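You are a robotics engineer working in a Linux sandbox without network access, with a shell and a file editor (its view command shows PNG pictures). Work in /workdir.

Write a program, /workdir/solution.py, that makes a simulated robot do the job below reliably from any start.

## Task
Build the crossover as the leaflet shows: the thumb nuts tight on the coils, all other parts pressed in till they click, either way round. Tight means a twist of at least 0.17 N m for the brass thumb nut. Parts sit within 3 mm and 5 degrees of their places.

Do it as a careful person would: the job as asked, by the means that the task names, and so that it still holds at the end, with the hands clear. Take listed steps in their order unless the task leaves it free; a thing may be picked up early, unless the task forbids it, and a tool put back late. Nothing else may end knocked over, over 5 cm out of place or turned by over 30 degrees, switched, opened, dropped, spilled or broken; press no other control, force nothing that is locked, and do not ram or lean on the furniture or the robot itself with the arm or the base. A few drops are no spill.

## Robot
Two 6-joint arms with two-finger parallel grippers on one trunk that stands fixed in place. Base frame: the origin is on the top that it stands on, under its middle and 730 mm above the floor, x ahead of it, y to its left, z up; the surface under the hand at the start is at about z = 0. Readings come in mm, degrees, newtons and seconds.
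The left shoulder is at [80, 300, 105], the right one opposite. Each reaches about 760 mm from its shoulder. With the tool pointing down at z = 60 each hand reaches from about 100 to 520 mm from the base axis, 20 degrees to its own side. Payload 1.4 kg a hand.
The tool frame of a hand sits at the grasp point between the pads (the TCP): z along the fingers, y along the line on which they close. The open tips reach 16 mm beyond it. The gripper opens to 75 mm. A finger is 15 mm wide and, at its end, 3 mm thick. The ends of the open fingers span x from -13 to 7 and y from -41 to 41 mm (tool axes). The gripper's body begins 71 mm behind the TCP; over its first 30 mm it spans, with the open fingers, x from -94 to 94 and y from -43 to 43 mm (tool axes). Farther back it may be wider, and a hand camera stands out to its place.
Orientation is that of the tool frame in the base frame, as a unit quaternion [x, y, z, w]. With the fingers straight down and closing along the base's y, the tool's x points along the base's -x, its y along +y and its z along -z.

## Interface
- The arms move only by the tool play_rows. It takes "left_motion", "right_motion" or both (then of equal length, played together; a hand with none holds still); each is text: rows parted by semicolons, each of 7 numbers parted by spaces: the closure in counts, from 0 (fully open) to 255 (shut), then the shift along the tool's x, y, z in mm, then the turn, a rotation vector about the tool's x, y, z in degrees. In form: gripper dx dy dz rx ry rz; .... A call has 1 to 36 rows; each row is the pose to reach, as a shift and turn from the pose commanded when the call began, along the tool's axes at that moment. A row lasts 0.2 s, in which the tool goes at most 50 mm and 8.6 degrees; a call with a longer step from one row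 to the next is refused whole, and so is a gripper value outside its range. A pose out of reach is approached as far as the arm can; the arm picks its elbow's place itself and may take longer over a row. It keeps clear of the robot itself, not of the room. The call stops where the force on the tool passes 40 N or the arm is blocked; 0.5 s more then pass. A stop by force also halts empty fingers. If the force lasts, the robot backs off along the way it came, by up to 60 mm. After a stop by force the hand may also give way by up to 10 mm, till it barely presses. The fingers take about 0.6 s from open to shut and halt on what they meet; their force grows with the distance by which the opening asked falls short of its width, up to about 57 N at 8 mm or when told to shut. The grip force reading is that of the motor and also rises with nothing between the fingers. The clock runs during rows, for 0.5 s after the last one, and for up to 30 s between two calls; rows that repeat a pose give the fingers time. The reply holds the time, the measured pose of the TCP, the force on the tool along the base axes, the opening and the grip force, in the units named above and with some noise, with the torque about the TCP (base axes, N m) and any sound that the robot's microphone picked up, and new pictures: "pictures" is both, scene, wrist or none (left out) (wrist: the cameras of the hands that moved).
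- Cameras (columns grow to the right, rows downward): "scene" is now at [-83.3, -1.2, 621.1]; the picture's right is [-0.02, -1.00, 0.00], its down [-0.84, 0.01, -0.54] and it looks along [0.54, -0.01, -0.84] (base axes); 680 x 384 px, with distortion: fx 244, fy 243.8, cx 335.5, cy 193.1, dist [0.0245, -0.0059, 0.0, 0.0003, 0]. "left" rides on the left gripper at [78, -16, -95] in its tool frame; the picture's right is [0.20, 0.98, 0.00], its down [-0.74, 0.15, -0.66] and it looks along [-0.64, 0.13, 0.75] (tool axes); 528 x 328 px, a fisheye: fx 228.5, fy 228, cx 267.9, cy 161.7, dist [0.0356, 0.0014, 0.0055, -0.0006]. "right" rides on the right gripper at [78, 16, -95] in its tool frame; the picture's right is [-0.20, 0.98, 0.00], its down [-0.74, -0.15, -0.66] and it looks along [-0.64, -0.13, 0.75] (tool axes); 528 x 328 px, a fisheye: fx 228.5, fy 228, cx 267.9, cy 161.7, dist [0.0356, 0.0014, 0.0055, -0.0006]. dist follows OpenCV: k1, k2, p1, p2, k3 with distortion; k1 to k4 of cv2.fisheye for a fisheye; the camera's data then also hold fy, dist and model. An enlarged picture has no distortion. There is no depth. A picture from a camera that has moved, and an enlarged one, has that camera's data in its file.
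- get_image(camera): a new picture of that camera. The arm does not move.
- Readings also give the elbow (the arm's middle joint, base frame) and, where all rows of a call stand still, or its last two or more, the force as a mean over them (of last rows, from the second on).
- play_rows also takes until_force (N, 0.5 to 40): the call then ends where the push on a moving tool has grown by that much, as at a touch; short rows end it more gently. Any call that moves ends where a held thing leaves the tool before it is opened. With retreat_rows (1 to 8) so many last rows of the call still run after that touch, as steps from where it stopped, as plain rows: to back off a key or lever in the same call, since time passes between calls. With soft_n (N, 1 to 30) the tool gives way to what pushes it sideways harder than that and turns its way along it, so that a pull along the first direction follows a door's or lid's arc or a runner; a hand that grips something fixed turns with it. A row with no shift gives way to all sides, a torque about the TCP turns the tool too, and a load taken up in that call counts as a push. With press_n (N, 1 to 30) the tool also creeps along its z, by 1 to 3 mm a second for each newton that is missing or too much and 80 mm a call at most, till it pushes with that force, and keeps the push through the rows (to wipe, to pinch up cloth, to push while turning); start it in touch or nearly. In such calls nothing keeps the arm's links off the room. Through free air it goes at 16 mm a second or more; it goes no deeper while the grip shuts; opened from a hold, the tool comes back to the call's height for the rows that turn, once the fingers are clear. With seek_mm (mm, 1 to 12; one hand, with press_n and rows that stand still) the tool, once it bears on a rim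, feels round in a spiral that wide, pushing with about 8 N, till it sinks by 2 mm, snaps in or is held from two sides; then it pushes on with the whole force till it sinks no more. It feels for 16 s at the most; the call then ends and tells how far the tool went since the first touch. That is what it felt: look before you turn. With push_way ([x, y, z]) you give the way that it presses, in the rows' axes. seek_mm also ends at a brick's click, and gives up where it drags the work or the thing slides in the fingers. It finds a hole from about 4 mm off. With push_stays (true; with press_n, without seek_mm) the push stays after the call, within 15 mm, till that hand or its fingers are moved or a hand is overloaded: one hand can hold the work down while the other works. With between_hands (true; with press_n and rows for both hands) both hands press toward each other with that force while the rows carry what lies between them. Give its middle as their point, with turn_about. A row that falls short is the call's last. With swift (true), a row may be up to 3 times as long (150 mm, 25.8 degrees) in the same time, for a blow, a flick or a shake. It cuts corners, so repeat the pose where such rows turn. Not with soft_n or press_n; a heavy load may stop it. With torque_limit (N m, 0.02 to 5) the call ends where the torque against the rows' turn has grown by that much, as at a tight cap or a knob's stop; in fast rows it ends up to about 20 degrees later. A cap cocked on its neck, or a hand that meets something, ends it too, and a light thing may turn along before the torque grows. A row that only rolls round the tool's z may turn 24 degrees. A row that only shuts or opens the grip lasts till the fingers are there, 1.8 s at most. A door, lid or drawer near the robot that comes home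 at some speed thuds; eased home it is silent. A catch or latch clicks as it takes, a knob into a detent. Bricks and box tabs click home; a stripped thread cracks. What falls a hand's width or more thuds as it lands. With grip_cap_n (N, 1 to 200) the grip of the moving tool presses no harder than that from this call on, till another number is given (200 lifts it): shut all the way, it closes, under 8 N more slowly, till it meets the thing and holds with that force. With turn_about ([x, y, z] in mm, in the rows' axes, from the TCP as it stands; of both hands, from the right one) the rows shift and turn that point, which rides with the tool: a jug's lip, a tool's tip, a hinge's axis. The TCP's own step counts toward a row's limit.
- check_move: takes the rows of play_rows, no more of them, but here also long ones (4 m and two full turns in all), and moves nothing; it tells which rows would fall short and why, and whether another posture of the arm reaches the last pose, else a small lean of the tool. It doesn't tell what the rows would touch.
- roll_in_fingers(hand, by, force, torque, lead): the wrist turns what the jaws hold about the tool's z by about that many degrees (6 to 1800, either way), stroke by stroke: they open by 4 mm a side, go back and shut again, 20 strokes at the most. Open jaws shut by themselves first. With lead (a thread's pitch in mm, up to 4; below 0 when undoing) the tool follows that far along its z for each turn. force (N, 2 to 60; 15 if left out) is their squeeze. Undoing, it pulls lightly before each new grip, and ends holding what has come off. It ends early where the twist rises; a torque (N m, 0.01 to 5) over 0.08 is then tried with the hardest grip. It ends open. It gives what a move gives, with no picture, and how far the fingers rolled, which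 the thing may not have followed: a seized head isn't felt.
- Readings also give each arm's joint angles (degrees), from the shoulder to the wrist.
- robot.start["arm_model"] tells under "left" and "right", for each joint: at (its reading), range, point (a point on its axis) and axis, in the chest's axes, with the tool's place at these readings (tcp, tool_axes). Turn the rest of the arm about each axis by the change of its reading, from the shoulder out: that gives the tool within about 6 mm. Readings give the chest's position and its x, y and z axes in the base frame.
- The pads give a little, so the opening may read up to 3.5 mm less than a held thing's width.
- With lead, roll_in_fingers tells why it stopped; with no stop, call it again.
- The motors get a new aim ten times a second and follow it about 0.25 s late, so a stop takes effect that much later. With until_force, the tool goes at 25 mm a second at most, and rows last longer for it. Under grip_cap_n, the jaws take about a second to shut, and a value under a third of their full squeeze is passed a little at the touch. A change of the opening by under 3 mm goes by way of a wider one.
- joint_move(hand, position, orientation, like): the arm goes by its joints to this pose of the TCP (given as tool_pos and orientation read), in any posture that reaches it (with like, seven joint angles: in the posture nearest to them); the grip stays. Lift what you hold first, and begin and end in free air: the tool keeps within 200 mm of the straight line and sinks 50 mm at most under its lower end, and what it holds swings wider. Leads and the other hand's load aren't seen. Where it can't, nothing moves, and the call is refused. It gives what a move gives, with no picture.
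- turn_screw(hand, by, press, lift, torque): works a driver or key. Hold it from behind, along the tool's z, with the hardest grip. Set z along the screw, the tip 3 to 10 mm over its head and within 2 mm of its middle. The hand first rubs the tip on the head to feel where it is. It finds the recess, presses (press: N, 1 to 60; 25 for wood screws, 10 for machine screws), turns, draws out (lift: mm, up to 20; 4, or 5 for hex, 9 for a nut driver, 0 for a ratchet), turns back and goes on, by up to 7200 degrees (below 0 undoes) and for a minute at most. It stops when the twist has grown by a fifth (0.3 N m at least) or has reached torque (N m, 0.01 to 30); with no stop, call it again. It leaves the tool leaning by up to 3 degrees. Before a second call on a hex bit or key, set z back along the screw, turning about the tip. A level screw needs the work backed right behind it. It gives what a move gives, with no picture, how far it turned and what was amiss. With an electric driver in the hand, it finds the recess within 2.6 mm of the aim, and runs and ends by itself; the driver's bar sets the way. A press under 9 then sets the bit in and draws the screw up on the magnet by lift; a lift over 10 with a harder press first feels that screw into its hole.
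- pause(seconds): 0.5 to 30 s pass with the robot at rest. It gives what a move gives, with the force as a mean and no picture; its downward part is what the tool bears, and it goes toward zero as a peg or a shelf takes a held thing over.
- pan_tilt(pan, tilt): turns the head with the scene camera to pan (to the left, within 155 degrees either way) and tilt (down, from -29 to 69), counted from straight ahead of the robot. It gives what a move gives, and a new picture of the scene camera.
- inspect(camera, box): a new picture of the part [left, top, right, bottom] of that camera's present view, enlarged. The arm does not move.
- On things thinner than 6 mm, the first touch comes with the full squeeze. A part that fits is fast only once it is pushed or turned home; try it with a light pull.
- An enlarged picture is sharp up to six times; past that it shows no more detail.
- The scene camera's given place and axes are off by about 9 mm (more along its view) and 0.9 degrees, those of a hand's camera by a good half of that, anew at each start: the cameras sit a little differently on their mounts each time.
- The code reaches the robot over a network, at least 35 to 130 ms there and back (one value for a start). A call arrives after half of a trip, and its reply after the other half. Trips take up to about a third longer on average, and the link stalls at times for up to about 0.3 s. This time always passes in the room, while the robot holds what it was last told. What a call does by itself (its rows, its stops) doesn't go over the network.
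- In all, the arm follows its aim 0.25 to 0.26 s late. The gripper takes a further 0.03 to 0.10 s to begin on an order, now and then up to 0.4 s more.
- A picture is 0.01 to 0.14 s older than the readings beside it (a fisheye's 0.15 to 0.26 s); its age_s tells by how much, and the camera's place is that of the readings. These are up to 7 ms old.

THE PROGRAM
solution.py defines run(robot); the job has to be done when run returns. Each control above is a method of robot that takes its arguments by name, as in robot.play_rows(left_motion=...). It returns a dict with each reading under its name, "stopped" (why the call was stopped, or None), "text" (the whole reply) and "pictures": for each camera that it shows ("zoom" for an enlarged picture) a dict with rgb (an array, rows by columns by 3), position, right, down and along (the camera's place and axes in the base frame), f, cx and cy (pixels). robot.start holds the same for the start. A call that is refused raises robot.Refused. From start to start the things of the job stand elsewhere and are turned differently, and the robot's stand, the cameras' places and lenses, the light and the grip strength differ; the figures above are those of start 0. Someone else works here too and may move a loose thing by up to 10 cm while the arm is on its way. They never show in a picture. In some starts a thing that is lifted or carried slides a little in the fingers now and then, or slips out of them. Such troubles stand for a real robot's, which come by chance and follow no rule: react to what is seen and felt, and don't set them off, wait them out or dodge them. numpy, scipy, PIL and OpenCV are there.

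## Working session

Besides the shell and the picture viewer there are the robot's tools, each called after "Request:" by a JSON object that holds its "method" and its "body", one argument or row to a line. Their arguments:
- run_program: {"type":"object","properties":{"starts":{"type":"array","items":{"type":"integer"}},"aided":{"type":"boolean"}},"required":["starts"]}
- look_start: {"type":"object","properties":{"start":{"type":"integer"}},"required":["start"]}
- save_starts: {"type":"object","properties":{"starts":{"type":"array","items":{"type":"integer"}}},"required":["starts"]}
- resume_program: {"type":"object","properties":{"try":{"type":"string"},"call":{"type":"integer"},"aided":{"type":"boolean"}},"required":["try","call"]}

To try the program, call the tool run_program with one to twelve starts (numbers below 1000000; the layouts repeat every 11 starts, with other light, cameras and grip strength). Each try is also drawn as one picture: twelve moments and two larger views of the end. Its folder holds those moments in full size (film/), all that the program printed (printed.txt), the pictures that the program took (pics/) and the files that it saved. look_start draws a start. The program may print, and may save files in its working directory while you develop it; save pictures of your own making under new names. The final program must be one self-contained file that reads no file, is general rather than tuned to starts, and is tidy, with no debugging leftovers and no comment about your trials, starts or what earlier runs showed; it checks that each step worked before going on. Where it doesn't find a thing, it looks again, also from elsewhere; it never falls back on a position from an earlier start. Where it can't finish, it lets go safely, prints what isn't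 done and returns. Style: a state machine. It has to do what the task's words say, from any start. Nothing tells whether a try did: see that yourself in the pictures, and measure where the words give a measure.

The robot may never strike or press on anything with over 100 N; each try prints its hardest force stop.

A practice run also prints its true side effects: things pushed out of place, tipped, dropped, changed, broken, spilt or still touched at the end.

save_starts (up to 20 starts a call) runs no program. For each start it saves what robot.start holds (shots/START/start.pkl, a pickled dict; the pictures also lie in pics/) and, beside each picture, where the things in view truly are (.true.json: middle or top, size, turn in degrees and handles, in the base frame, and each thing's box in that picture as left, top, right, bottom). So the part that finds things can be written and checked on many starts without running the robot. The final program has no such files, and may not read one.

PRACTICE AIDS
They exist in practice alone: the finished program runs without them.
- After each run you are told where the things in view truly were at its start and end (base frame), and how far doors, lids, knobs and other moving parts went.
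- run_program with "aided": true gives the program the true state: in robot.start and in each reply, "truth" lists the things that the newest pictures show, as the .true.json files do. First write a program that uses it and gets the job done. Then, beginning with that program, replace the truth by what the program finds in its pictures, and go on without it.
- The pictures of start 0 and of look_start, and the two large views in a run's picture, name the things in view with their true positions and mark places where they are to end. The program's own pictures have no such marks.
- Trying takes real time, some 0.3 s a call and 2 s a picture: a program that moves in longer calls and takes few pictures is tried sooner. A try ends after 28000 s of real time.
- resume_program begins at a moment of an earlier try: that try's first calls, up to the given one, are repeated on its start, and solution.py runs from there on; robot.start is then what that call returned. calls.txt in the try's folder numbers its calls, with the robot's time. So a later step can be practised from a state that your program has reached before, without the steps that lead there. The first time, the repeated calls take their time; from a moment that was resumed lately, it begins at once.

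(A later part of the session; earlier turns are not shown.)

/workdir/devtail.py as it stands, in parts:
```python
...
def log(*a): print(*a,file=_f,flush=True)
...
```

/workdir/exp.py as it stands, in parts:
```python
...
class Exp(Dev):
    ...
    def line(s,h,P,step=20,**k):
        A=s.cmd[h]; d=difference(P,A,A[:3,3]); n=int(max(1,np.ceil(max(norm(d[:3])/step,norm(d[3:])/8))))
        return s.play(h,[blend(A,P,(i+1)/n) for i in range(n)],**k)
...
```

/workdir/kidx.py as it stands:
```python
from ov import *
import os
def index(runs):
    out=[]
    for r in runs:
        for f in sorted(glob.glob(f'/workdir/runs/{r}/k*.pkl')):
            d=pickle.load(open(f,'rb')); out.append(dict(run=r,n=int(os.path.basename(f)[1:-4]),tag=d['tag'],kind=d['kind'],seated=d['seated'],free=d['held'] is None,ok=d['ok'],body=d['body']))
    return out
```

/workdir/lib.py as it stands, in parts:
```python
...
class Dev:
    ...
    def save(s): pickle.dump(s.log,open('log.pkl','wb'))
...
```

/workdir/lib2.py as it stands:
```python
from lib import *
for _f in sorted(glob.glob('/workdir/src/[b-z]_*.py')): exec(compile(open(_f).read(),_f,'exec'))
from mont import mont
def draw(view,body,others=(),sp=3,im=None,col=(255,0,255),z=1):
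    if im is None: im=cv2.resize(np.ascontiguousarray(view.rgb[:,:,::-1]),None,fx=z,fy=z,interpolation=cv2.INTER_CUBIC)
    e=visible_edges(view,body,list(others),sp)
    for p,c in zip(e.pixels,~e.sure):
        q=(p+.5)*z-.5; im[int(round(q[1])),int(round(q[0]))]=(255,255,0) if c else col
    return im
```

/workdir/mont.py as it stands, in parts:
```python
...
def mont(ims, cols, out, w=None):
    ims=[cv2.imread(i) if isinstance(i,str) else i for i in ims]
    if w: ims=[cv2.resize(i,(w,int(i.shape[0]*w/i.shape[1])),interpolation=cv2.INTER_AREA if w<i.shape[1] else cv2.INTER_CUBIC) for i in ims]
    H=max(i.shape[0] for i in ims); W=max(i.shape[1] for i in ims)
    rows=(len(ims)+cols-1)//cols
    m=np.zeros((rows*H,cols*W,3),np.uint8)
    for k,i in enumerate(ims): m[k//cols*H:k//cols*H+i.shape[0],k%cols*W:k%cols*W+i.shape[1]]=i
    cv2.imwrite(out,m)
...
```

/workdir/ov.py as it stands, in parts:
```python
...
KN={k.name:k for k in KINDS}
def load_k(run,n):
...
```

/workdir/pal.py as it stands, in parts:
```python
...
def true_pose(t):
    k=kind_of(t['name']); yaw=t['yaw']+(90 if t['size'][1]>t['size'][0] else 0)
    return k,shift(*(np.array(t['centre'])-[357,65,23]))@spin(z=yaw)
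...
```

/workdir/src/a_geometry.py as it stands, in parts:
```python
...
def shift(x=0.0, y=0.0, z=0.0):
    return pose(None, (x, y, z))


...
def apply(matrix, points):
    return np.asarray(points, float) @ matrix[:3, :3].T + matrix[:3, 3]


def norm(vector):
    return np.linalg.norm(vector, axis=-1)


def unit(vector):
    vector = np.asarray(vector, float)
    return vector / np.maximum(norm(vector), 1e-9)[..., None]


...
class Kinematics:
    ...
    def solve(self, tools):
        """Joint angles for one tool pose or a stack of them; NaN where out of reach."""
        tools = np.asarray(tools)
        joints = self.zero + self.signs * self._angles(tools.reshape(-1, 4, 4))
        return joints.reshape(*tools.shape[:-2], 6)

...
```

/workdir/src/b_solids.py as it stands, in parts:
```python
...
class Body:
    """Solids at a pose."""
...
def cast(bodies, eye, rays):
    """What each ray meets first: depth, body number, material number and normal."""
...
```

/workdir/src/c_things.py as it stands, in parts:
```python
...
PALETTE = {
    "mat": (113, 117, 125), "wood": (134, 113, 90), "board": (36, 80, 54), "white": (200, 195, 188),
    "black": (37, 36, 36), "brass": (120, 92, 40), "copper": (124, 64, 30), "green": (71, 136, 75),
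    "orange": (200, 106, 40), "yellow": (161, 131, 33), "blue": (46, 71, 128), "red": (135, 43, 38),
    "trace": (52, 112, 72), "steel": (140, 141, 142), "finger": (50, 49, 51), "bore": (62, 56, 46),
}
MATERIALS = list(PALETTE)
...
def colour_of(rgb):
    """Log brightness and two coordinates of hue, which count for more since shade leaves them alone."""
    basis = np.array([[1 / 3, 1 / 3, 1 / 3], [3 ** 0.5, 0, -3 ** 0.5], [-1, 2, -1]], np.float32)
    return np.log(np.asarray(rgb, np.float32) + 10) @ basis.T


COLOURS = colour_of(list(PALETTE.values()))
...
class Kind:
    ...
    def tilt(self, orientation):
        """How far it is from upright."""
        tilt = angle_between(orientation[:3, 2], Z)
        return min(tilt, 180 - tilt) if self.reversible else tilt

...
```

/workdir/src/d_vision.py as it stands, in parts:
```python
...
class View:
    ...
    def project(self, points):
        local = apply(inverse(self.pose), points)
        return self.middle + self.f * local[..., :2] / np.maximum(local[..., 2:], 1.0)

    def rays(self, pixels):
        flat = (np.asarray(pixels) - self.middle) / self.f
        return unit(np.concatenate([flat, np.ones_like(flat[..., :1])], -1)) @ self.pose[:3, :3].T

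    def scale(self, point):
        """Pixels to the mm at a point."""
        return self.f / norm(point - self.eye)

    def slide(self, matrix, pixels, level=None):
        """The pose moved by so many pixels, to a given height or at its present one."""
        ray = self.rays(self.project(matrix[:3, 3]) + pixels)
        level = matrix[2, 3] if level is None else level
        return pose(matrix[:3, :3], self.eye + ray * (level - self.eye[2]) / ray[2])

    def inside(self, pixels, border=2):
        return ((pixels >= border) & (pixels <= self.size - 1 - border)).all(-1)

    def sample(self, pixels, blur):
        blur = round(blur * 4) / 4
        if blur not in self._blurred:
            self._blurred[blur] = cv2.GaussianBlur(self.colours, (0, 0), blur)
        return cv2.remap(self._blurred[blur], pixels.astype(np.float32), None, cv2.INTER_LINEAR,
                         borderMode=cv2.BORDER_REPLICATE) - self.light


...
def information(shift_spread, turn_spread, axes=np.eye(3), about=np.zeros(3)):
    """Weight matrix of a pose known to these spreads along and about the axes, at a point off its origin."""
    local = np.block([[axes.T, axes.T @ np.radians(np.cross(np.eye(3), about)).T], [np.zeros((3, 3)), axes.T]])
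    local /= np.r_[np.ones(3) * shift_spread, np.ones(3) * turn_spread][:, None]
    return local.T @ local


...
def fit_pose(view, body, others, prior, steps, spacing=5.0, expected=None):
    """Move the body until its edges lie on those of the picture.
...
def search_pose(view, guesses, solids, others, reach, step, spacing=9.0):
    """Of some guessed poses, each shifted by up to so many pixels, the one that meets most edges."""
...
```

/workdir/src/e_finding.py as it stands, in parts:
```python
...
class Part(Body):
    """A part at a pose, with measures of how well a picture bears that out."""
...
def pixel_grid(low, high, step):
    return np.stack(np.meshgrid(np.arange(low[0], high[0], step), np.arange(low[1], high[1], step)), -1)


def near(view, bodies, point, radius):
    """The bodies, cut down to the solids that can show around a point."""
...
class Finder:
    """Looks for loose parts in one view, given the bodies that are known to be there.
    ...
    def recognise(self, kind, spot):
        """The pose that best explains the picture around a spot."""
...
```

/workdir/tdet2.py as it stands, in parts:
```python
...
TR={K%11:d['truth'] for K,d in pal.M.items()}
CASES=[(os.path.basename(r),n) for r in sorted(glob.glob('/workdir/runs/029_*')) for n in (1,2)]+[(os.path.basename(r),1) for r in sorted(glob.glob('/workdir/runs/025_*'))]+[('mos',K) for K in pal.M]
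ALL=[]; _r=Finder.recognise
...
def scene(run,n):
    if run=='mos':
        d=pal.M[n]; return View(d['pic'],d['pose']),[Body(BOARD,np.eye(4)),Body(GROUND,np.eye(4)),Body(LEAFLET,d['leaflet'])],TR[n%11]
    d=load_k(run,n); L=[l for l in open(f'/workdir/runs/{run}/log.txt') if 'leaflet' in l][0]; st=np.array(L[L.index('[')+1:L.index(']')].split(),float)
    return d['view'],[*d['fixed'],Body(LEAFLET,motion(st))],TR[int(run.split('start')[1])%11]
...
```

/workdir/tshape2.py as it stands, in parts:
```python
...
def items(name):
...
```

View /workdir/v/m.png

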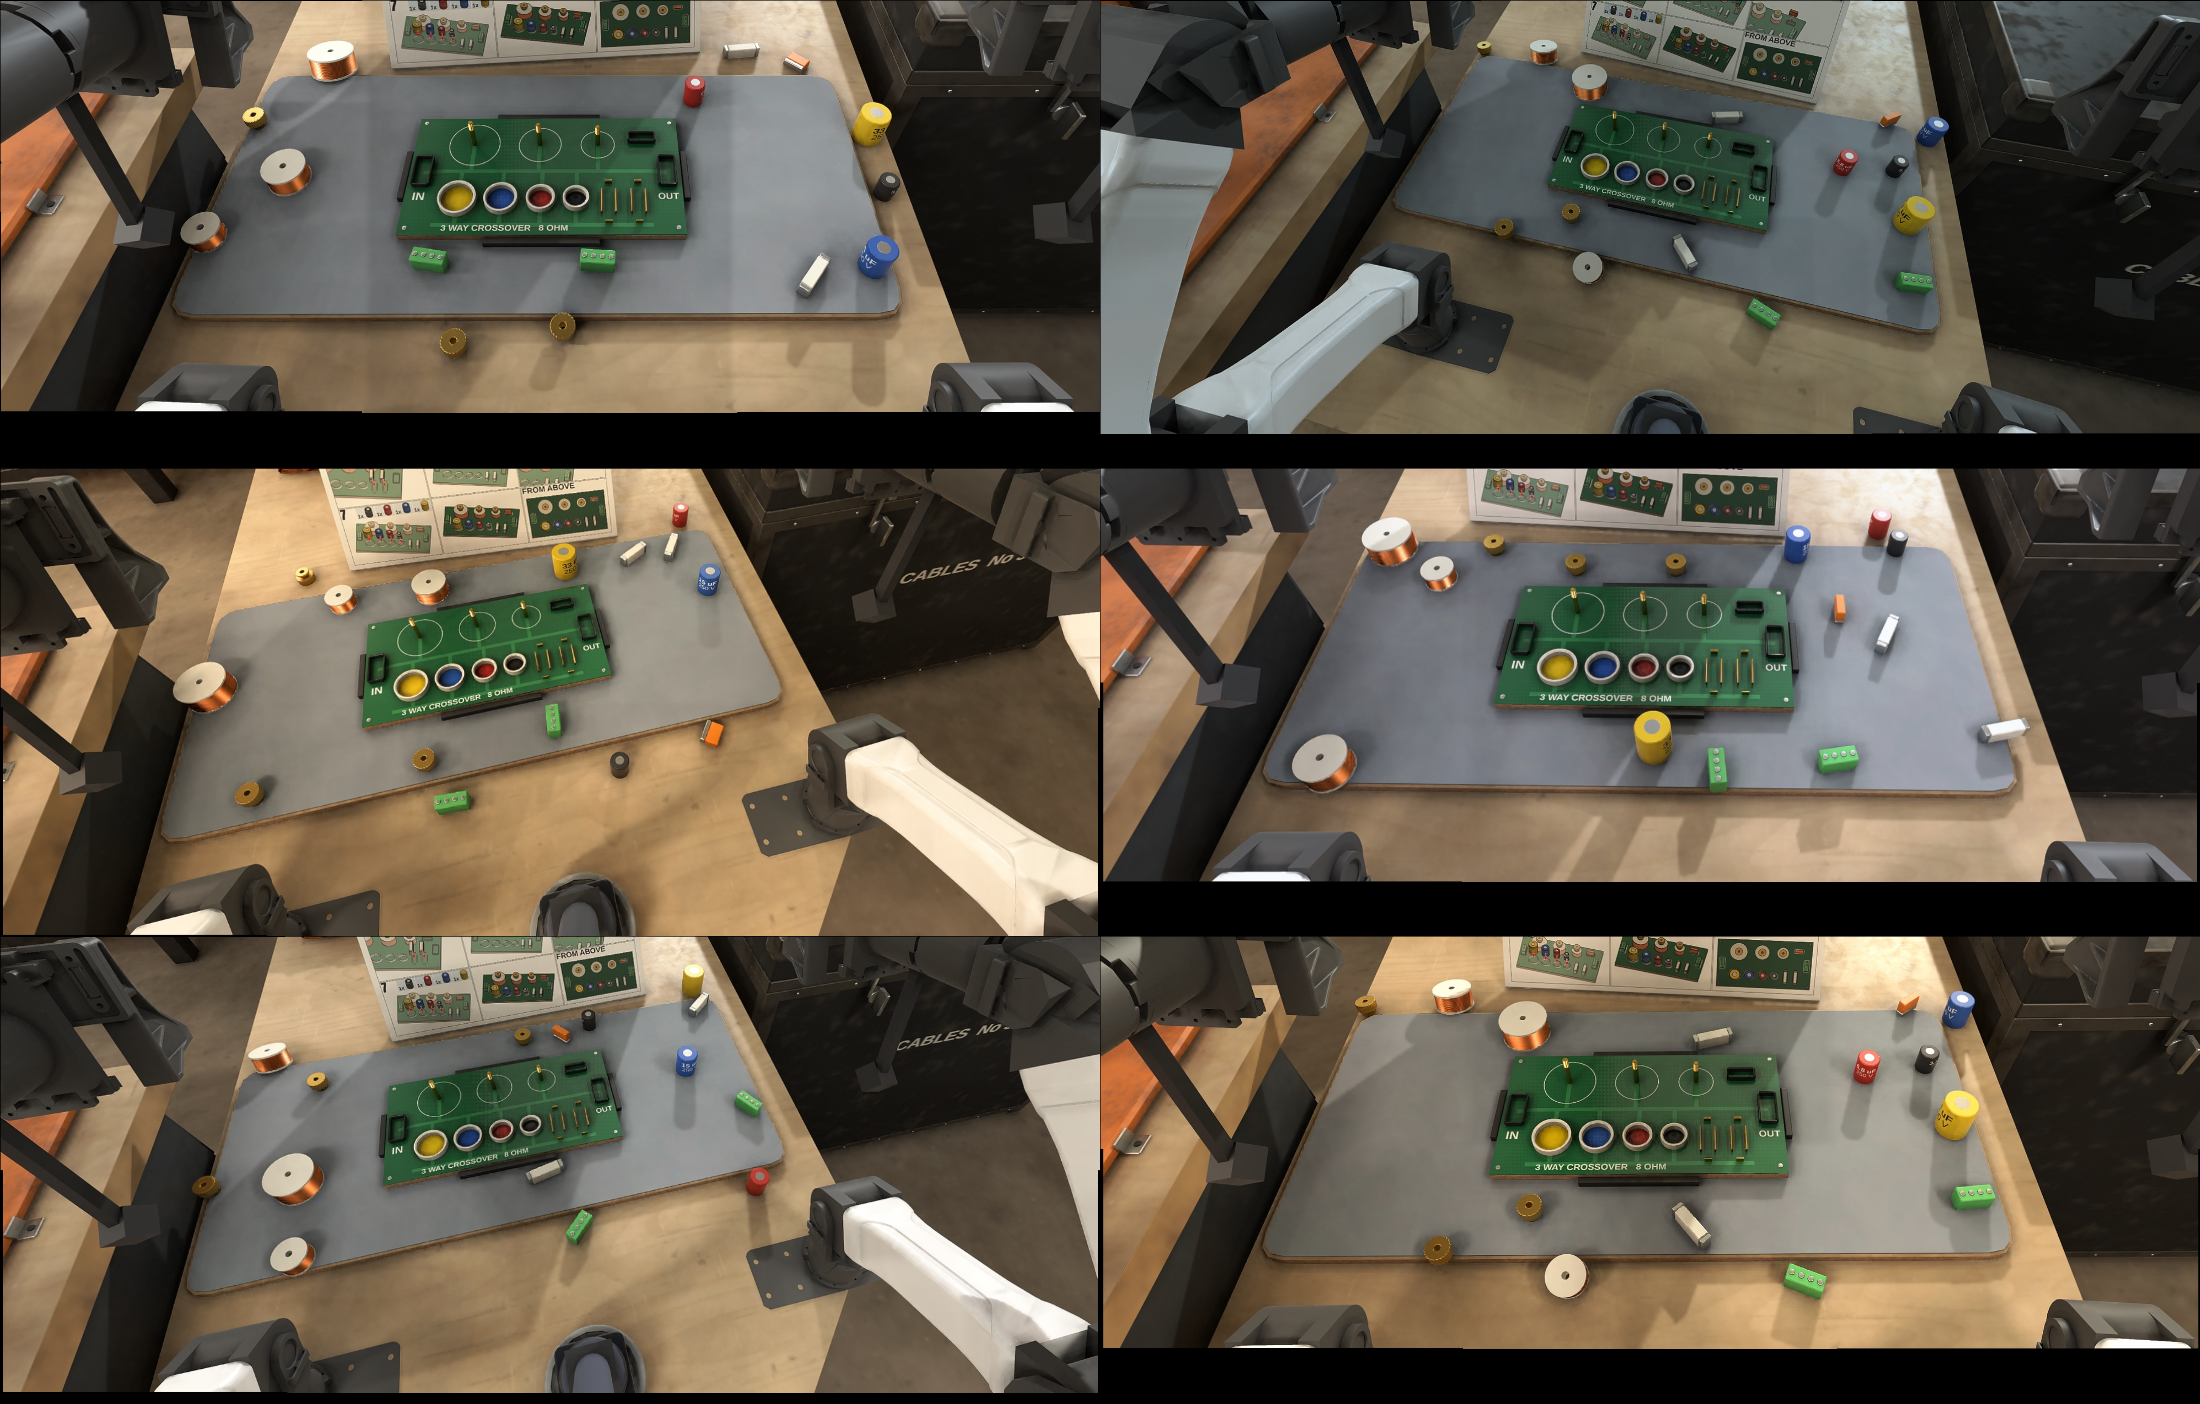

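```bash
cd /workdir; export OMP_NUM_THREADS=1; cat > tcol.py <<'E'
from tdet2 import *
from kidx import index
def true_parts(c):
    v,known,truth=scene(*c); F=Finder(v,known,np.zeros(3),0.1); out=[]
    for t in truth:
        if 'tilt' not in t or 'board' in t['name']: continue
        k,P=pal.true_pose(t); P=shift(z=.8)@P
        if t['tilt']<3:
            oth=near(v,known,P[:3,3],2*k.bound); g=search_pose(v,[P],k.solids,oth,7,1,3); g=v.slide(g,0,P[2,3]); f=fit_pose(v,Body(k.solids,g),oth,information((4,4,.1),(.1,.1,4)),(1.5,1),3); out.append((k.name,f.pose,f.support))
        else:
            q=Finder.recognise(F,k,P[:3,3])
            if q and norm(q.position-P[:3,3])<9 and abs(k.tilt(q.pose)-(min(t['tilt'],180-t['tilt']) if k.reversible else t['tilt']))<15: out.append((k.name,q.pose,q.support))
            else: out.append((k.name,P,-1))
    return out
if __name__=='__main__':
    with mp.Pool(2) as P: R=P.map(true_parts,CASES)
    pickle.dump(dict(zip(CASES,R)),open('v/trueparts.pkl','wb')); s=np.array([p[2] for r in R for p in r]); print(len(s),(s<0).sum(),np.percentile(s[s>=0],[0,1,5,25,50]))
E
time python tcol.py
cat > ta.py <<'E'
from tdet2 import *
from kidx import index
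TP=pickle.load(open('v/trueparts.pkl','rb')); acc=[]
def gather(v,known,bodies,src,around):
    F=Finder(v,known,around,0.1)
    for b in bodies:
        c=v.project(apply(b.pose,b.kind.points)); step=max(1.,.5*v.scale(b.position)); g=pixel_grid(c.min(0)-3,c.max(0)+3,step); R=v.rays(g.reshape(-1,2))
        dep,own,mat,nor=cast([b]+near(v,known,b.position,2*b.kind.bound),v.eye,R); m=np.where(own==0,mat,-1).reshape(g.shape[:2]); pure=(ndimage.minimum_filter(m,3)==ndimage.maximum_filter(m,3)).ravel()&(own==0)&v.inside(g.reshape(-1,2))
        col=v.sample(g,.5).reshape(-1,3); i=np.flatnonzero(pure); i=i[::max(1,len(i)//250)]
        acc.append(np.c_[col[i],mat[i],nor[i,2],np.full(len(i),src)])
for c,P in TP.items():
    v,known,t=scene(*c); gather(v,known,[Part(KN[k],p) for k,p,s in P if s>.4],0,np.zeros(3))
for e in index([os.path.basename(r) for r in glob.glob('runs/02[145]_*')]):
    if e['tag']=='look' and e['ok']:
        d=load_k(e['run'],e['n']); gather(d['view'],[*d['fixed'],d['fing'],*d['P']],[Part(KN[d['kind']],d['body'])],1,d['body'][:3,3])
A=np.vstack(acc); np.save('v/cols.npy',A); print(A.shape)
ims=[]
for i,m in enumerate(MATERIALS):
    a=A[A[:,3]==i]
    if len(a)<100 or m=='bore': continue
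    u=unit(COLOURS[i,1:]) if norm(COLOURS[i,1:])>.3 else np.array([1.,0]); w=np.array([-u[1],u[0]]); im=np.zeros((400,400,3),np.uint8); im2=im.copy()
    def put(im,x,y,c): 
        ok=(x>=0)&(x<400)&(y>=0)&(y<400); im[y[ok].astype(int),x[ok].astype(int)]=c[ok] if np.ndim(c)>1 else c
    col=np.where(a[:,5:6]>0,(0,160,255),(255,255,255))
    put(im,100+a[:,1:3]@u*90,400-(a[:,0]-3)*130,col); put(im2,100+a[:,1:3]@u*90,200-a[:,1:3]@w*90,col)
    for c in (COLOURS[i],colour_of(np.hypot(PALETTE[m],100))):
        cv2.circle(im,(int(100+c[1:]@u*90),int(400-(c[0]-3)*130)),4,(0,0,255),-1); cv2.circle(im2,(int(100+c[1:]@u*90),int(200-c[1:]@w*90)),4,(0,0,255),-1)
    for I in (im,im2): cv2.line(I,(100,0),(100,400),(0,90,0)); cv2.line(I,(190,0),(190,400),(0,60,0)); cv2.rectangle(I,(0,0),(399,399),(90,90,90))
    cv2.putText(im,m,(5,15),0,.6,(0,255,0),1); ims.append(np.vstack([im,im2]))
mont(ims,5,'v/m.png')
E
python ta.py
```

```text
585 4 [0.35 0.59 0.67 0.83 0.92]
real	1m10.754s
user	2m5.877s
sys	0m8.937s
Traceback (most recent call last):
  File "/workdir/ta.py", line 15, in <module>
    d=load_k(e['run'],e['n']); gather(d['view'],[*d['fixed'],d['fing'],*d['P']],[Part(KN[d['kind']],d['body'])],1,d['body'][:3,3])
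  File "/workdir/ov.py", line 11, in load_k
    d['B']=Body(KN[d['kind']].solids,d['body']) if d['tag'] in('held','look') and d['body'] is not None else None
                ~~^^^^^^^^^^^
KeyError: None
```

View /workdir/v/m.png

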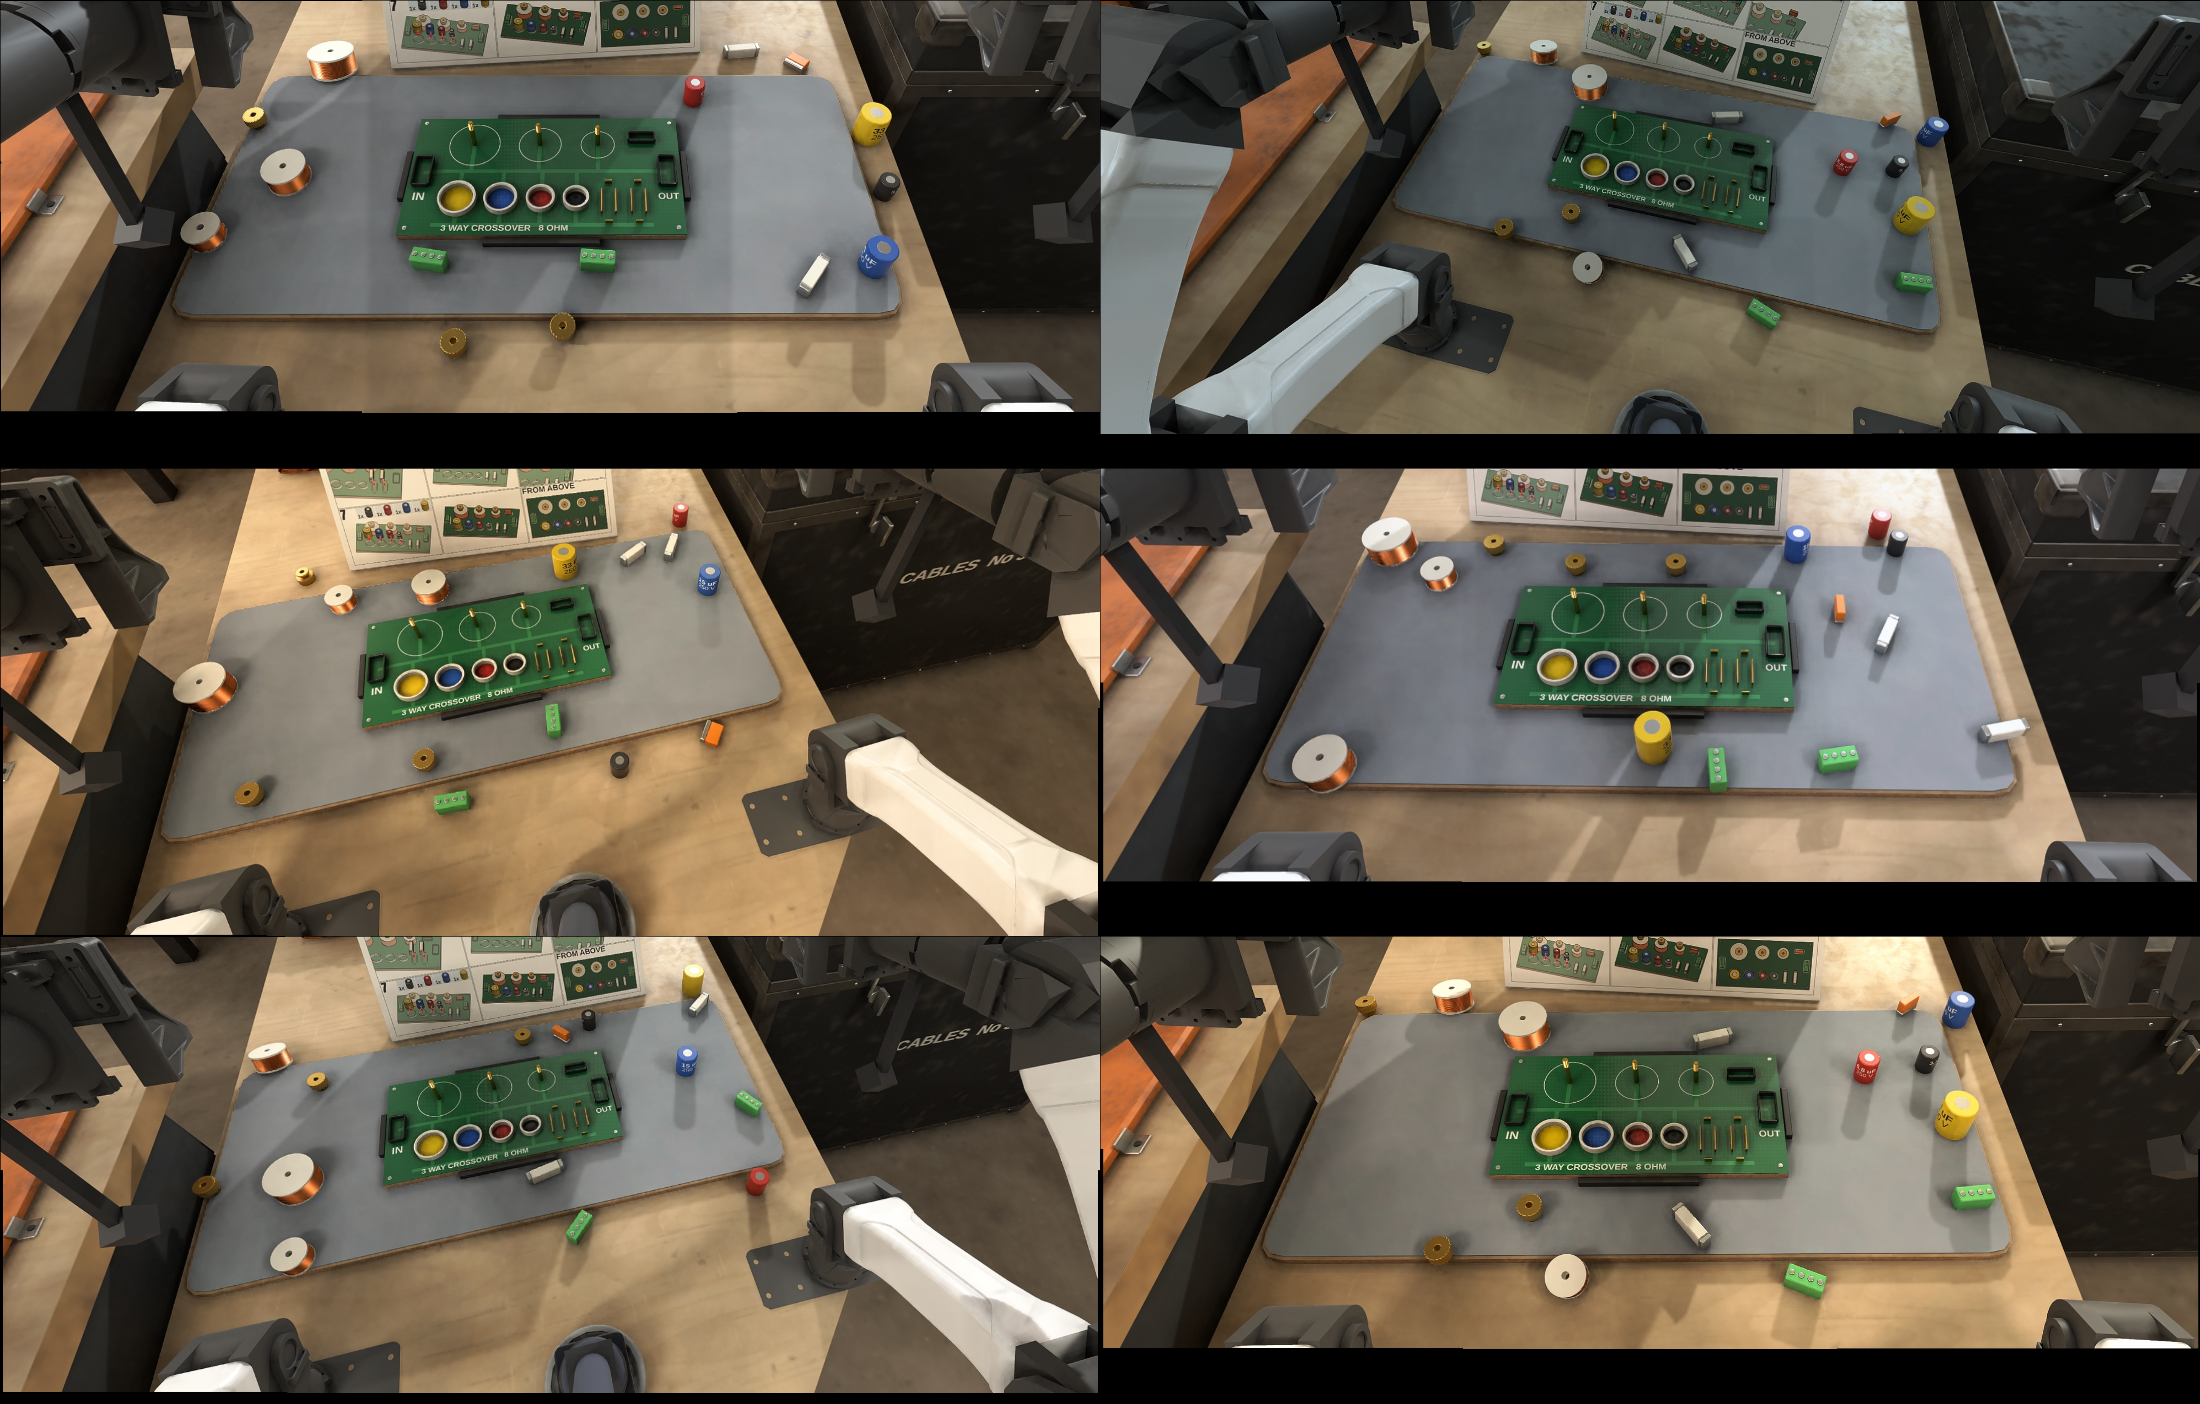

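```bash
cd /workdir; export OMP_NUM_THREADS=1; sed -i "s/if e\['tag'\]=='look' and e\['ok'\]:/if e['tag']=='look' and e['ok'] and e['kind']:/" ta.py; cp ta.py tcol2.py; python tcol2.py
```

```text
(188875, 6)
```

View /workdir/v/m.png

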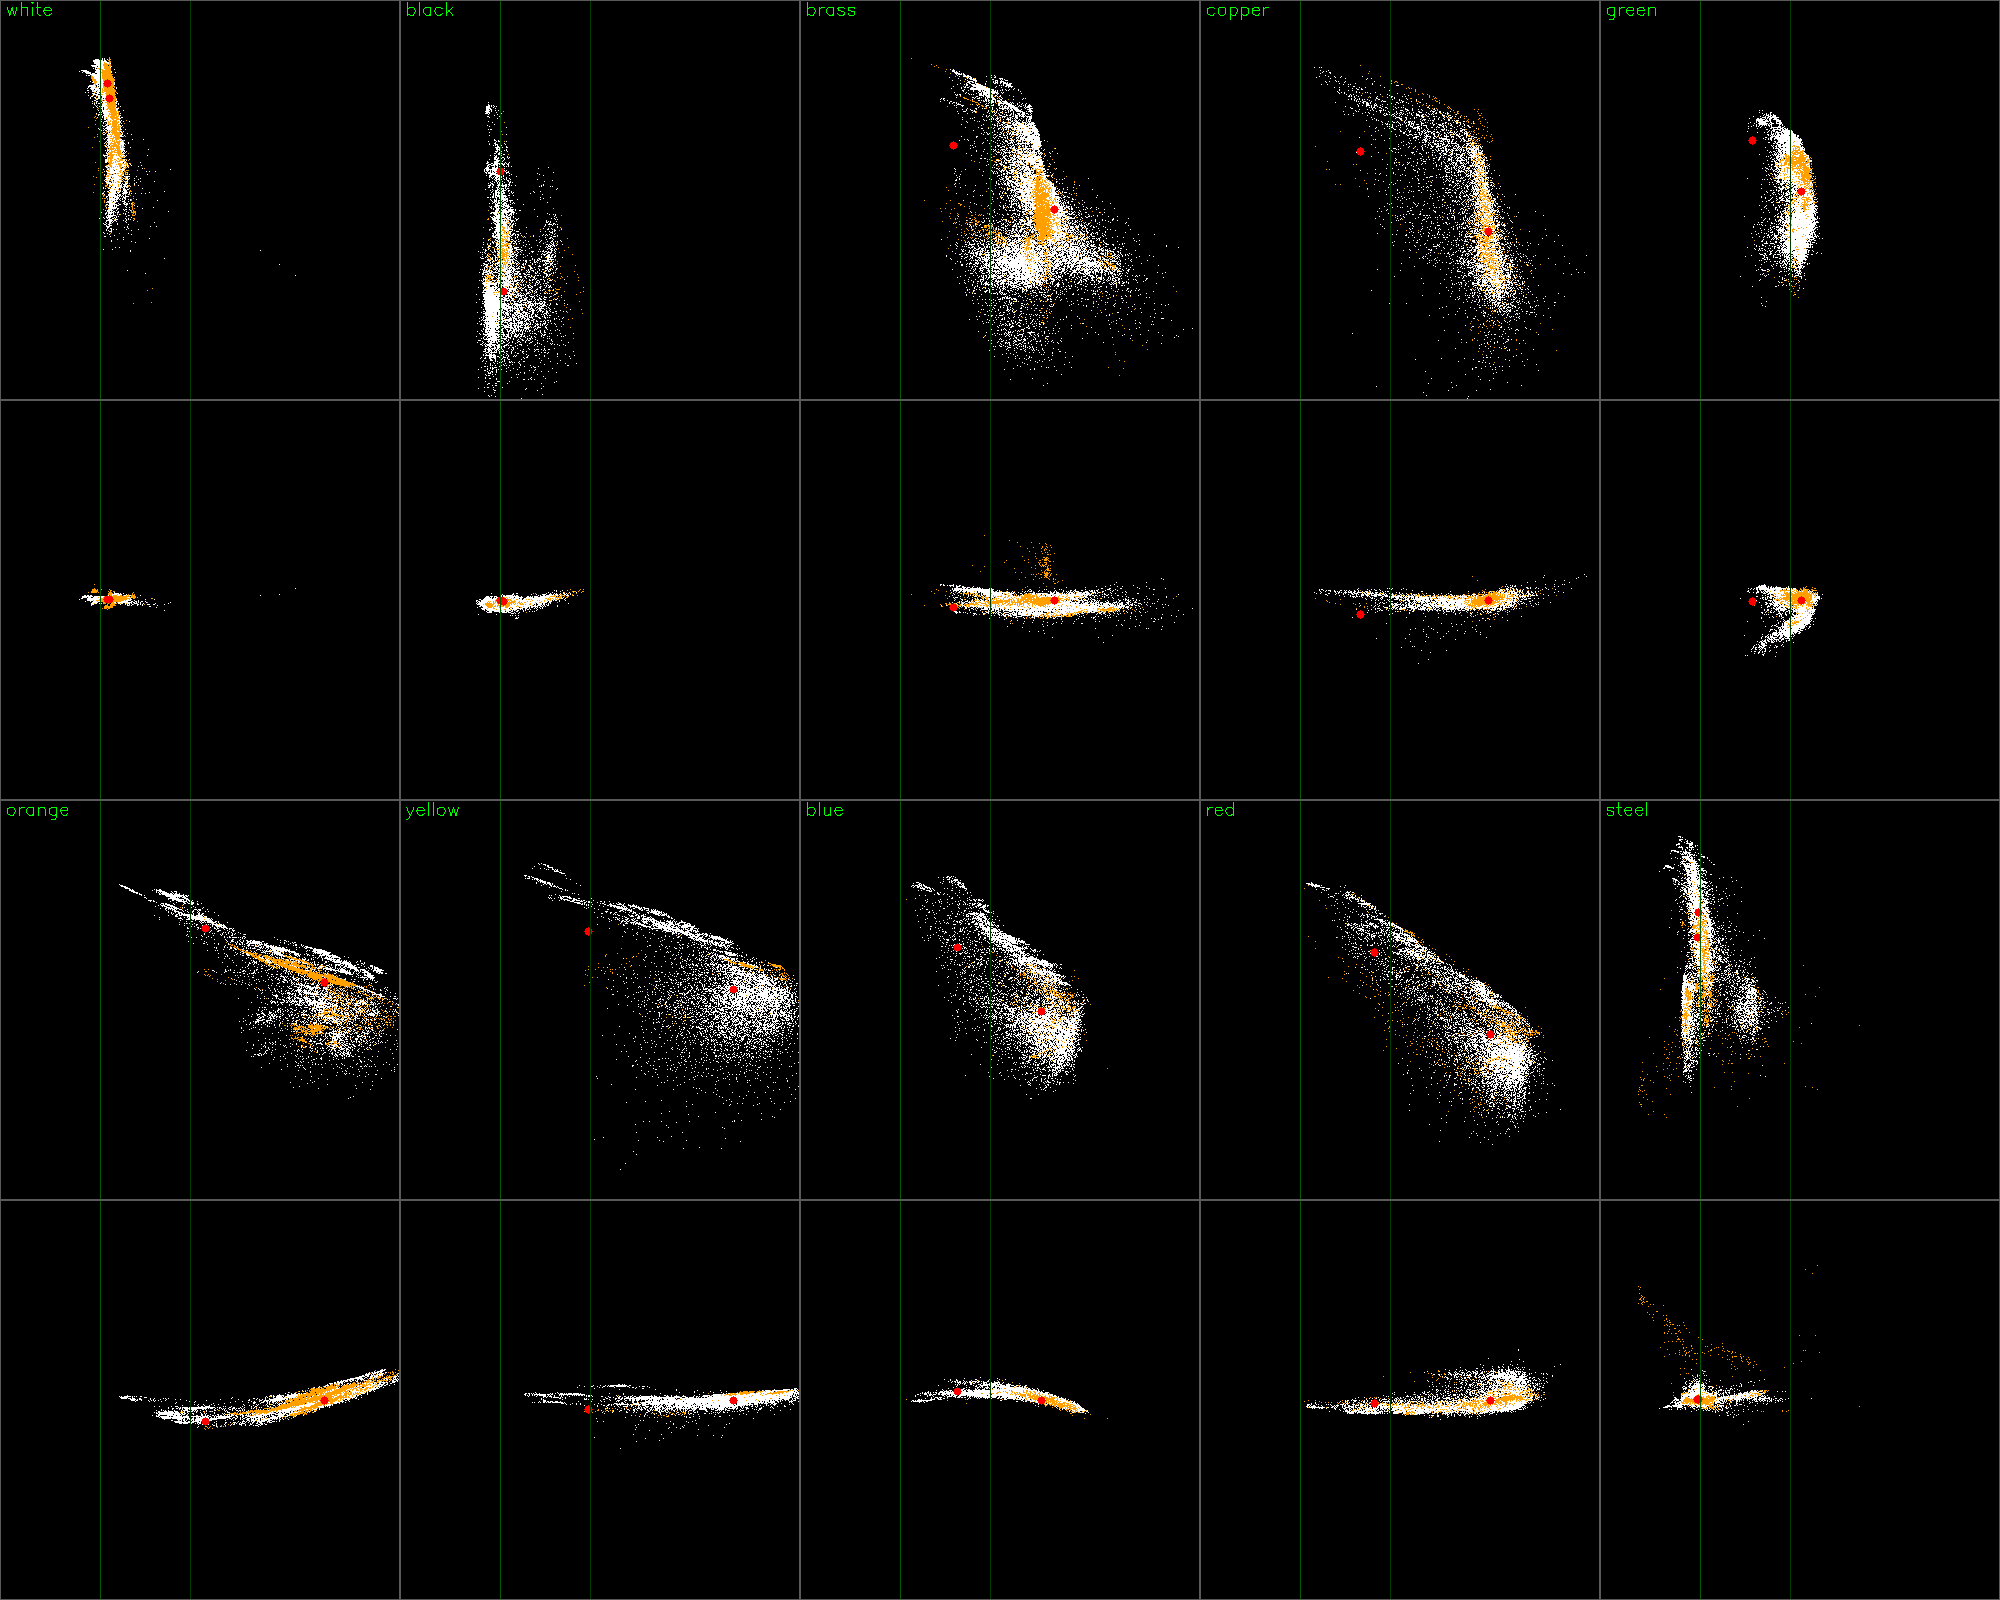

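```bash
cd /workdir; export OMP_NUM_THREADS=1; cat > ta.py <<'E'
from tdet2 import *
from kidx import index
for run in ('025_start10','025_start8','025_start6'):
  print(run)
  for e in index([run]):
    if e['tag']=='look' and e['kind']:
        d=load_k(e['run'],e['n']); v=d['view']; B=[d['B']] if d['B'] else []
        g=pixel_grid((0,0),v.size,5).reshape(-1,2); dep,own,mat,nor=cast([*B,*d['fixed'],d['fing'],*d['P']],v.eye,v.rays(g)); col=v.sample(g[None],1.)[0]; s=''
        for m in ('mat','wood','white','finger'):
            i=mat==MATERIALS.index(m); s+=f' {m} '+(f'{i.mean():.2f} '+' '.join(f'{x:+.2f}' for x in np.median(col[i],0)-COLOURS[MATERIALS.index(m)]) if i.sum()>40 else ' '*22)
        if d['arm'][0]=='right' or run[-1]=='0': print(e['n'],d['arm'][0][0],s)
E
python ta.py | cut -c1-130 | head -48
```

```text
025_start10
16 l  mat 0.44 -0.38 +0.20 +0.02 wood 0.22 -0.20 +0.16 +0.00 white 0.15 -0.22 +0.23 +0.03 finger 0.04 -0.10 +0.25 +0.05
23 l  mat 0.39 -0.20 +0.18 +0.02 wood 0.00 -1.20 +0.07 +0.06 white 0.18 -0.15 +0.18 +0.03 finger 0.02 -0.18 +0.30 +0.08
26 l  mat 0.69 -0.25 +0.20 +0.01 wood 0.01 -0.61 +0.34 -0.05 white 0.16 -0.09 +0.19 +0.02 finger 0.03 -0.09 +0.30 +0.06
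29 l  mat 0.67 -0.34 +0.20 +0.01 wood                        white 0.22 -0.23 +0.20 +0.03 finger 0.10 -0.10 +0.26 +0.06
39 l  mat 0.57 -0.24 +0.19 +0.01 wood 0.23 +0.14 +0.12 +0.02 white 0.12 -0.04 +0.17 +0.03 finger 0.02 -0.34 +0.35 +0.07
42 l  mat 0.81 -0.15 +0.19 +0.01 wood                        white 0.12 -0.04 +0.19 +0.02 finger 0.03 -0.21 +0.26 +0.06
45 l  mat 0.74 -0.17 +0.19 +0.01 wood 0.02 -0.50 +0.36 -0.04 white 0.13 -0.07 +0.19 +0.02 finger 0.03 -0.10 +0.29 +0.05
48 l  mat 0.75 -0.21 +0.19 +0.01 wood                        white 0.16 -0.14 +0.19 +0.03 finger 0.08 -0.13 +0.25 +0.06
58 l  mat 0.55 -0.43 +0.18 +0.03 wood 0.28 -0.04 -0.26 -0.01 white 0.10 -0.33 +0.22 +0.04 finger 0.02 -0.29 +0.32 +0.10
61 l  mat 0.61 -0.55 +0.19 +0.04 wood 0.14 -0.40 +0.16 +0.02 white 0.12 -0.35 +0.23 +0.04 finger 0.08 -0.30 +0.27 +0.10
75 l  mat 0.73 -0.17 +0.19 +0.02 wood 0.16 -0.40 +0.20 +0.01 white                        finger 0.04 -0.14 +0.36 +0.06
89 l  mat 0.86 -0.13 +0.19 +0.01 wood                        white                        finger 0.07 -0.10 +0.27 +0.05
103 l  mat 0.45 -0.10 +0.19 +0.02 wood 0.40 +0.03 +0.18 +0.03 white                        finger 0.08 +0.03 +0.36 +0.06
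117 l  mat 0.36 -0.01 +0.20 +0.02 wood 0.52 +0.18 +0.14 +0.01 white 0.04 +0.10 +0.23 +0.02 finger 0.02 -0.10 +0.57 +0.07
129 r  mat 0.05 +0.06 +0.05 +0.04 wood 0.83 +0.03 +0.01 +0.05 white 0.05 -0.05 +0.06 +0.06 finger 0.06 -0.10 +0.27 +0.09
132 r  mat 0.70 -0.00 +0.05 +0.05 wood 0.15 -0.02 +0.07 +0.03 white 0.04 +0.21 +0.01 +0.06 finger 0.05 -0.08 +0.25 +0.10
140 l  mat 0.15 -0.11 +0.20 +0.02 wood 0.73 +0.04 +0.20 +0.04 white                        finger 0.05 +0.05 +0.37 +0.06
148 r  mat 0.10 +0.02 +0.03 +0.05 wood 0.50 -0.12 +0.06 +0.05 white                        finger 0.06 -0.02 +0.03 +0.09
151 r  mat 0.61 +0.02 +0.05 +0.05 wood 0.13 -0.07 +0.04 +0.03 white 0.01 -0.80 +0.08 +0.14 finger 0.01 -0.17 +0.33 +0.14
154 r  mat 0.77 +0.01 +0.04 +0.05 wood 0.11 -0.19 +0.11 +0.04 white                        finger 0.06 -0.07 +0.22 +0.09
162 r  mat 0.07 +0.12 +0.05 +0.06 wood 0.86 +0.19 +0.01 +0.04 white                        finger 0.04 +0.25 +0.02 +0.08
176 r  mat 0.49 +0.11 -0.00 +0.06 wood 0.32 +0.16 -0.06 +0.04 white                        finger 0.06 +0.18 +0.11 +0.07
186 r  mat 0.13 +0.11 +0.03 +0.04 wood 0.44 -0.03 +0.03 +0.03 white                        finger 0.09 -0.01 +0.16 +0.08
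196 r  mat 0.32 +0.16 -0.01 +0.06 wood 0.55 +0.31 -0.19 +0.02 white                        finger 0.02 -0.05 +0.12 +0.08
199 l  mat 0.54 -0.15 +0.18 +0.01 wood 0.23 +0.24 +0.10 +0.02 white                        finger 0.02 -0.17 +0.29 +0.07
202 l  mat 0.60 -0.30 +0.19 +0.01 wood 0.17 -0.03 +0.18 +0.02 white                        finger 0.07 +0.10 +0.19 +0.05
218 l  mat 0.59 +0.02 +0.20 +0.04 wood 0.01 -0.81 -0.34 +0.62 white                        finger 0.13 -0.23 +0.29 +0.08
025_start8
99 r  mat 0.74 +0.08 +0.13 +0.06 wood 0.14 -0.06 +0.15 +0.06 white 0.04 +0.13 +0.09 +0.06 finger 0.05 -0.08 +0.29 +0.09
025_start6
89 r  mat 0.36 -0.06 +0.29 +0.04 wood 0.47 +0.17 +0.22 +0.05 white 0.03 -0.05 +0.29 +0.05 finger 0.11 +0.07 +0.24 +0.08
99 r  mat 0.36 +0.13 +0.25 +0.06 wood 0.56 +0.25 +0.14 +0.03 white 0.06 -0.21 +0.31 +0.05 finger 0.01 -0.11 +0.37 +0.09
128 r  mat 0.16 -0.15 +0.29 +0.05 wood 0.02 -0.37 +0.34 -0.01 white 0.09 +0.15 +0.24 +0.05 finger 0.05 +0.03 +0.35 +0.10
157 r  mat 0.15 -0.23 +0.28 +0.04 wood 0.01 -1.59 +0.19 +0.48 white 0.13 -0.54 +0.25 +0.06 finger 0.05 -0.21 +0.32 +0.12
215 r  mat 0.14 -0.17 +0.29 +0.05 wood 0.02 -0.37 +0.34 -0.02 white 0.09 +0.14 +0.24 +0.05 finger 0.05 +0.02 +0.35 +0.10
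247 r  mat 0.64 -0.01 +0.28 +0.04 wood 0.18 +0.11 +0.18 +0.04 white 0.04 +0.10 +0.24 +0.05 finger 0.05 -0.14 +0.38 +0.08
276 r  mat 0.16 -0.13 +0.28 +0.04 wood 0.01 -0.61 +0.31 +0.06 white 0.14 -0.51 +0.27 +0.07 finger 0.02 -0.18 +0.30 +0.13
```

```bash
cd /workdir; export OMP_NUM_THREADS=1; cat > tcol3.py <<'E'
from tdet2 import *
from kidx import index
from scipy.optimize import minimize
TP=pickle.load(open('v/trueparts.pkl','rb')); acc=[np.load('v/cols.npy')[:,:4]]
def ground(v,known,around,n):
    F=Finder(v,known,around,.1); g=pixel_grid((0,0),v.size,n); R=v.rays(g.reshape(-1,2)); dep,own,mat,nor=cast(known,v.eye,R); P=v.eye+R*np.minimum(dep,1e4)[:,None]; m=mat.reshape(g.shape[:2])
    ok=(ndimage.minimum_filter(m,2)==ndimage.maximum_filter(m,2)).ravel()&(np.abs(P[:,0])<225)&(np.abs(P[:,1])<375)&np.isin(mat,[MATERIALS.index(x) for x in ('mat','wood','board','trace','finger')])
    acc.append(np.c_[v.sample(g,1.).reshape(-1,3),mat][ok])
for c,P in TP.items():
    v,known,t=scene(*c); ground(v,known+[Part(KN[k],p) for k,p,s in P],np.zeros(3),9)
for e in index([os.path.basename(r) for r in glob.glob('runs/025_*')]):
    if e['tag']=='look' and e['ok'] and e['kind']:
        d=load_k(e['run'],e['n']); ground(d['view'],[*d['fixed'],d['fing'],*d['P'],d['B']],d['body'][:3,3],12)
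A=np.vstack(acc); np.save('v/cols2.npy',A)
E
python tcol3.py; cat > tcol4.py <<'E'
from lib2 import *
from scipy.optimize import minimize
A=np.load('v/cols2.npy'); rng=np.random.default_rng(0)
basis=np.array([[1/3,1/3,1/3],[3**.5,0,-3**.5],[-1,2,-1]]); rgb=lambda c: np.exp(np.linalg.solve(basis,c))-10
def dens(x,anch,s):
    t=np.linspace(0,2,9); mu=np.array([np.interp(t,(0,1,2),anch[:,i]) for i in range(3)]).T; h=mu*(0,s[3],s[3])
    C=np.diag(np.square(s[:3]))+h[:,:,None]*h[:,None]; d=x[:,None]-mu; q=np.einsum('nki,kij,nkj->nk',d,np.linalg.inv(C),d)
    return (np.exp(-.5*q)/np.sqrt(np.linalg.det(2*np.pi*C))).mean(1)
s=np.array([.2,.13,.06,.14])
for i,m in enumerate(MATERIALS):
    x=A[A[:,3]==i,:3]
    if len(x)<100: continue
    x=x[rng.permutation(len(x))[:4000]]
    # flatten the brightness histogram so that the ends count
    hist,e=np.histogram(x[:,0],15); w=1/np.sqrt(hist[np.clip(np.digitize(x[:,0],e)-1,0,14)]+20); w/=w.sum()
    q=np.percentile(x[:,0],[4,50,97]); a0=np.array([x[np.argsort(np.abs(x[:,0]-v))[:100]].mean(0) for v in q])
    r=minimize(lambda a:-(w*np.log(dens(x,a.reshape(3,3),s)+.003)).sum(),a0.ravel(),method='L-BFGS-B'); a=r.x.reshape(3,3); D=np.log(dens(x,a,s)+1e-9)
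    print(f'"{m}":',tuple(tuple(int(round(v)) for v in rgb(c)) for c in a),PALETTE[m],np.percentile(D,[1,5,25,50,90]).round(1))
E
python tcol4.py
```

```text
"mat": ((82, 85, 89), (121, 126, 134), (114, 118, 126)) (113, 117, 125) [-1.1  2.5  3.1  3.4  3.5]
"wood": ((79, 64, 50), (144, 123, 99), (176, 155, 129)) (134, 113, 90) [-6.7 -0.2  2.5  2.7  2.9]
"board": ((23, 66, 40), (43, 78, 55), (174, 183, 177)) (36, 80, 54) [-12.7  -2.2   0.6   1.    1.5]
"white": ((98, 93, 87), (215, 210, 204), (207, 203, 197)) (200, 195, 188) [0.9 1.9 2.7 3.1 3.3]
"black": ((25, 25, 28), (38, 35, 32), (114, 115, 119)) (37, 36, 36) [-4.7 -1.5  1.5  1.9  2.4]
"brass": ((58, 46, 23), (110, 82, 35), (240, 211, 130)) (120, 92, 40) [-7.4 -1.8  0.9  1.4  1.7]
"copper": ((68, 33, 13), (169, 89, 45), (259, 204, 152)) (124, 64, 30) [-5.3 -1.2  0.7  1.2  1.4]
"green": ((45, 83, 44), (77, 145, 82), (105, 183, 112)) (71, 136, 75) [-2.8 -0.2  1.3  1.7  2.1]
"orange": ((131, 70, 32), (191, 98, 27), (238, 168, 132)) (200, 106, 40) [-6.  -1.6  0.2  0.6  1.1]
"yellow": ((100, 79, 20), (181, 147, 30), (248, 237, 169)) (161, 131, 33) [-4.7 -1.5  0.3  0.6  1.2]
"blue": ((31, 53, 100), (53, 78, 142), (164, 182, 231)) (46, 71, 128) [-3.5 -0.8  0.9  1.3  1.9]
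"red": ((93, 29, 21), (134, 38, 35), (220, 154, 158)) (135, 43, 38) [-4.8 -1.5  0.2  0.6  1. ]
"trace": ((46, 106, 66), (39, 100, 60), (103, 135, 110)) (52, 112, 72) [-20.5  -9.1   1.3   1.8   2. ]
"steel": ((70, 74, 79), (97, 89, 79), (229, 239, 253)) (140, 141, 142) [-20.7  -1.2   1.4   1.8   2.2]
"finger": ((39, 38, 37), (57, 55, 54), (79, 78, 77)) (50, 49, 51) [-3.1  0.9  2.5  2.9  3.2]
"bore": ((29, 15, 3), (68, 41, 4), (77, 73, 68)) (62, 56, 46) [-20.   -4.1  -0.3   0.3   1. ]
```

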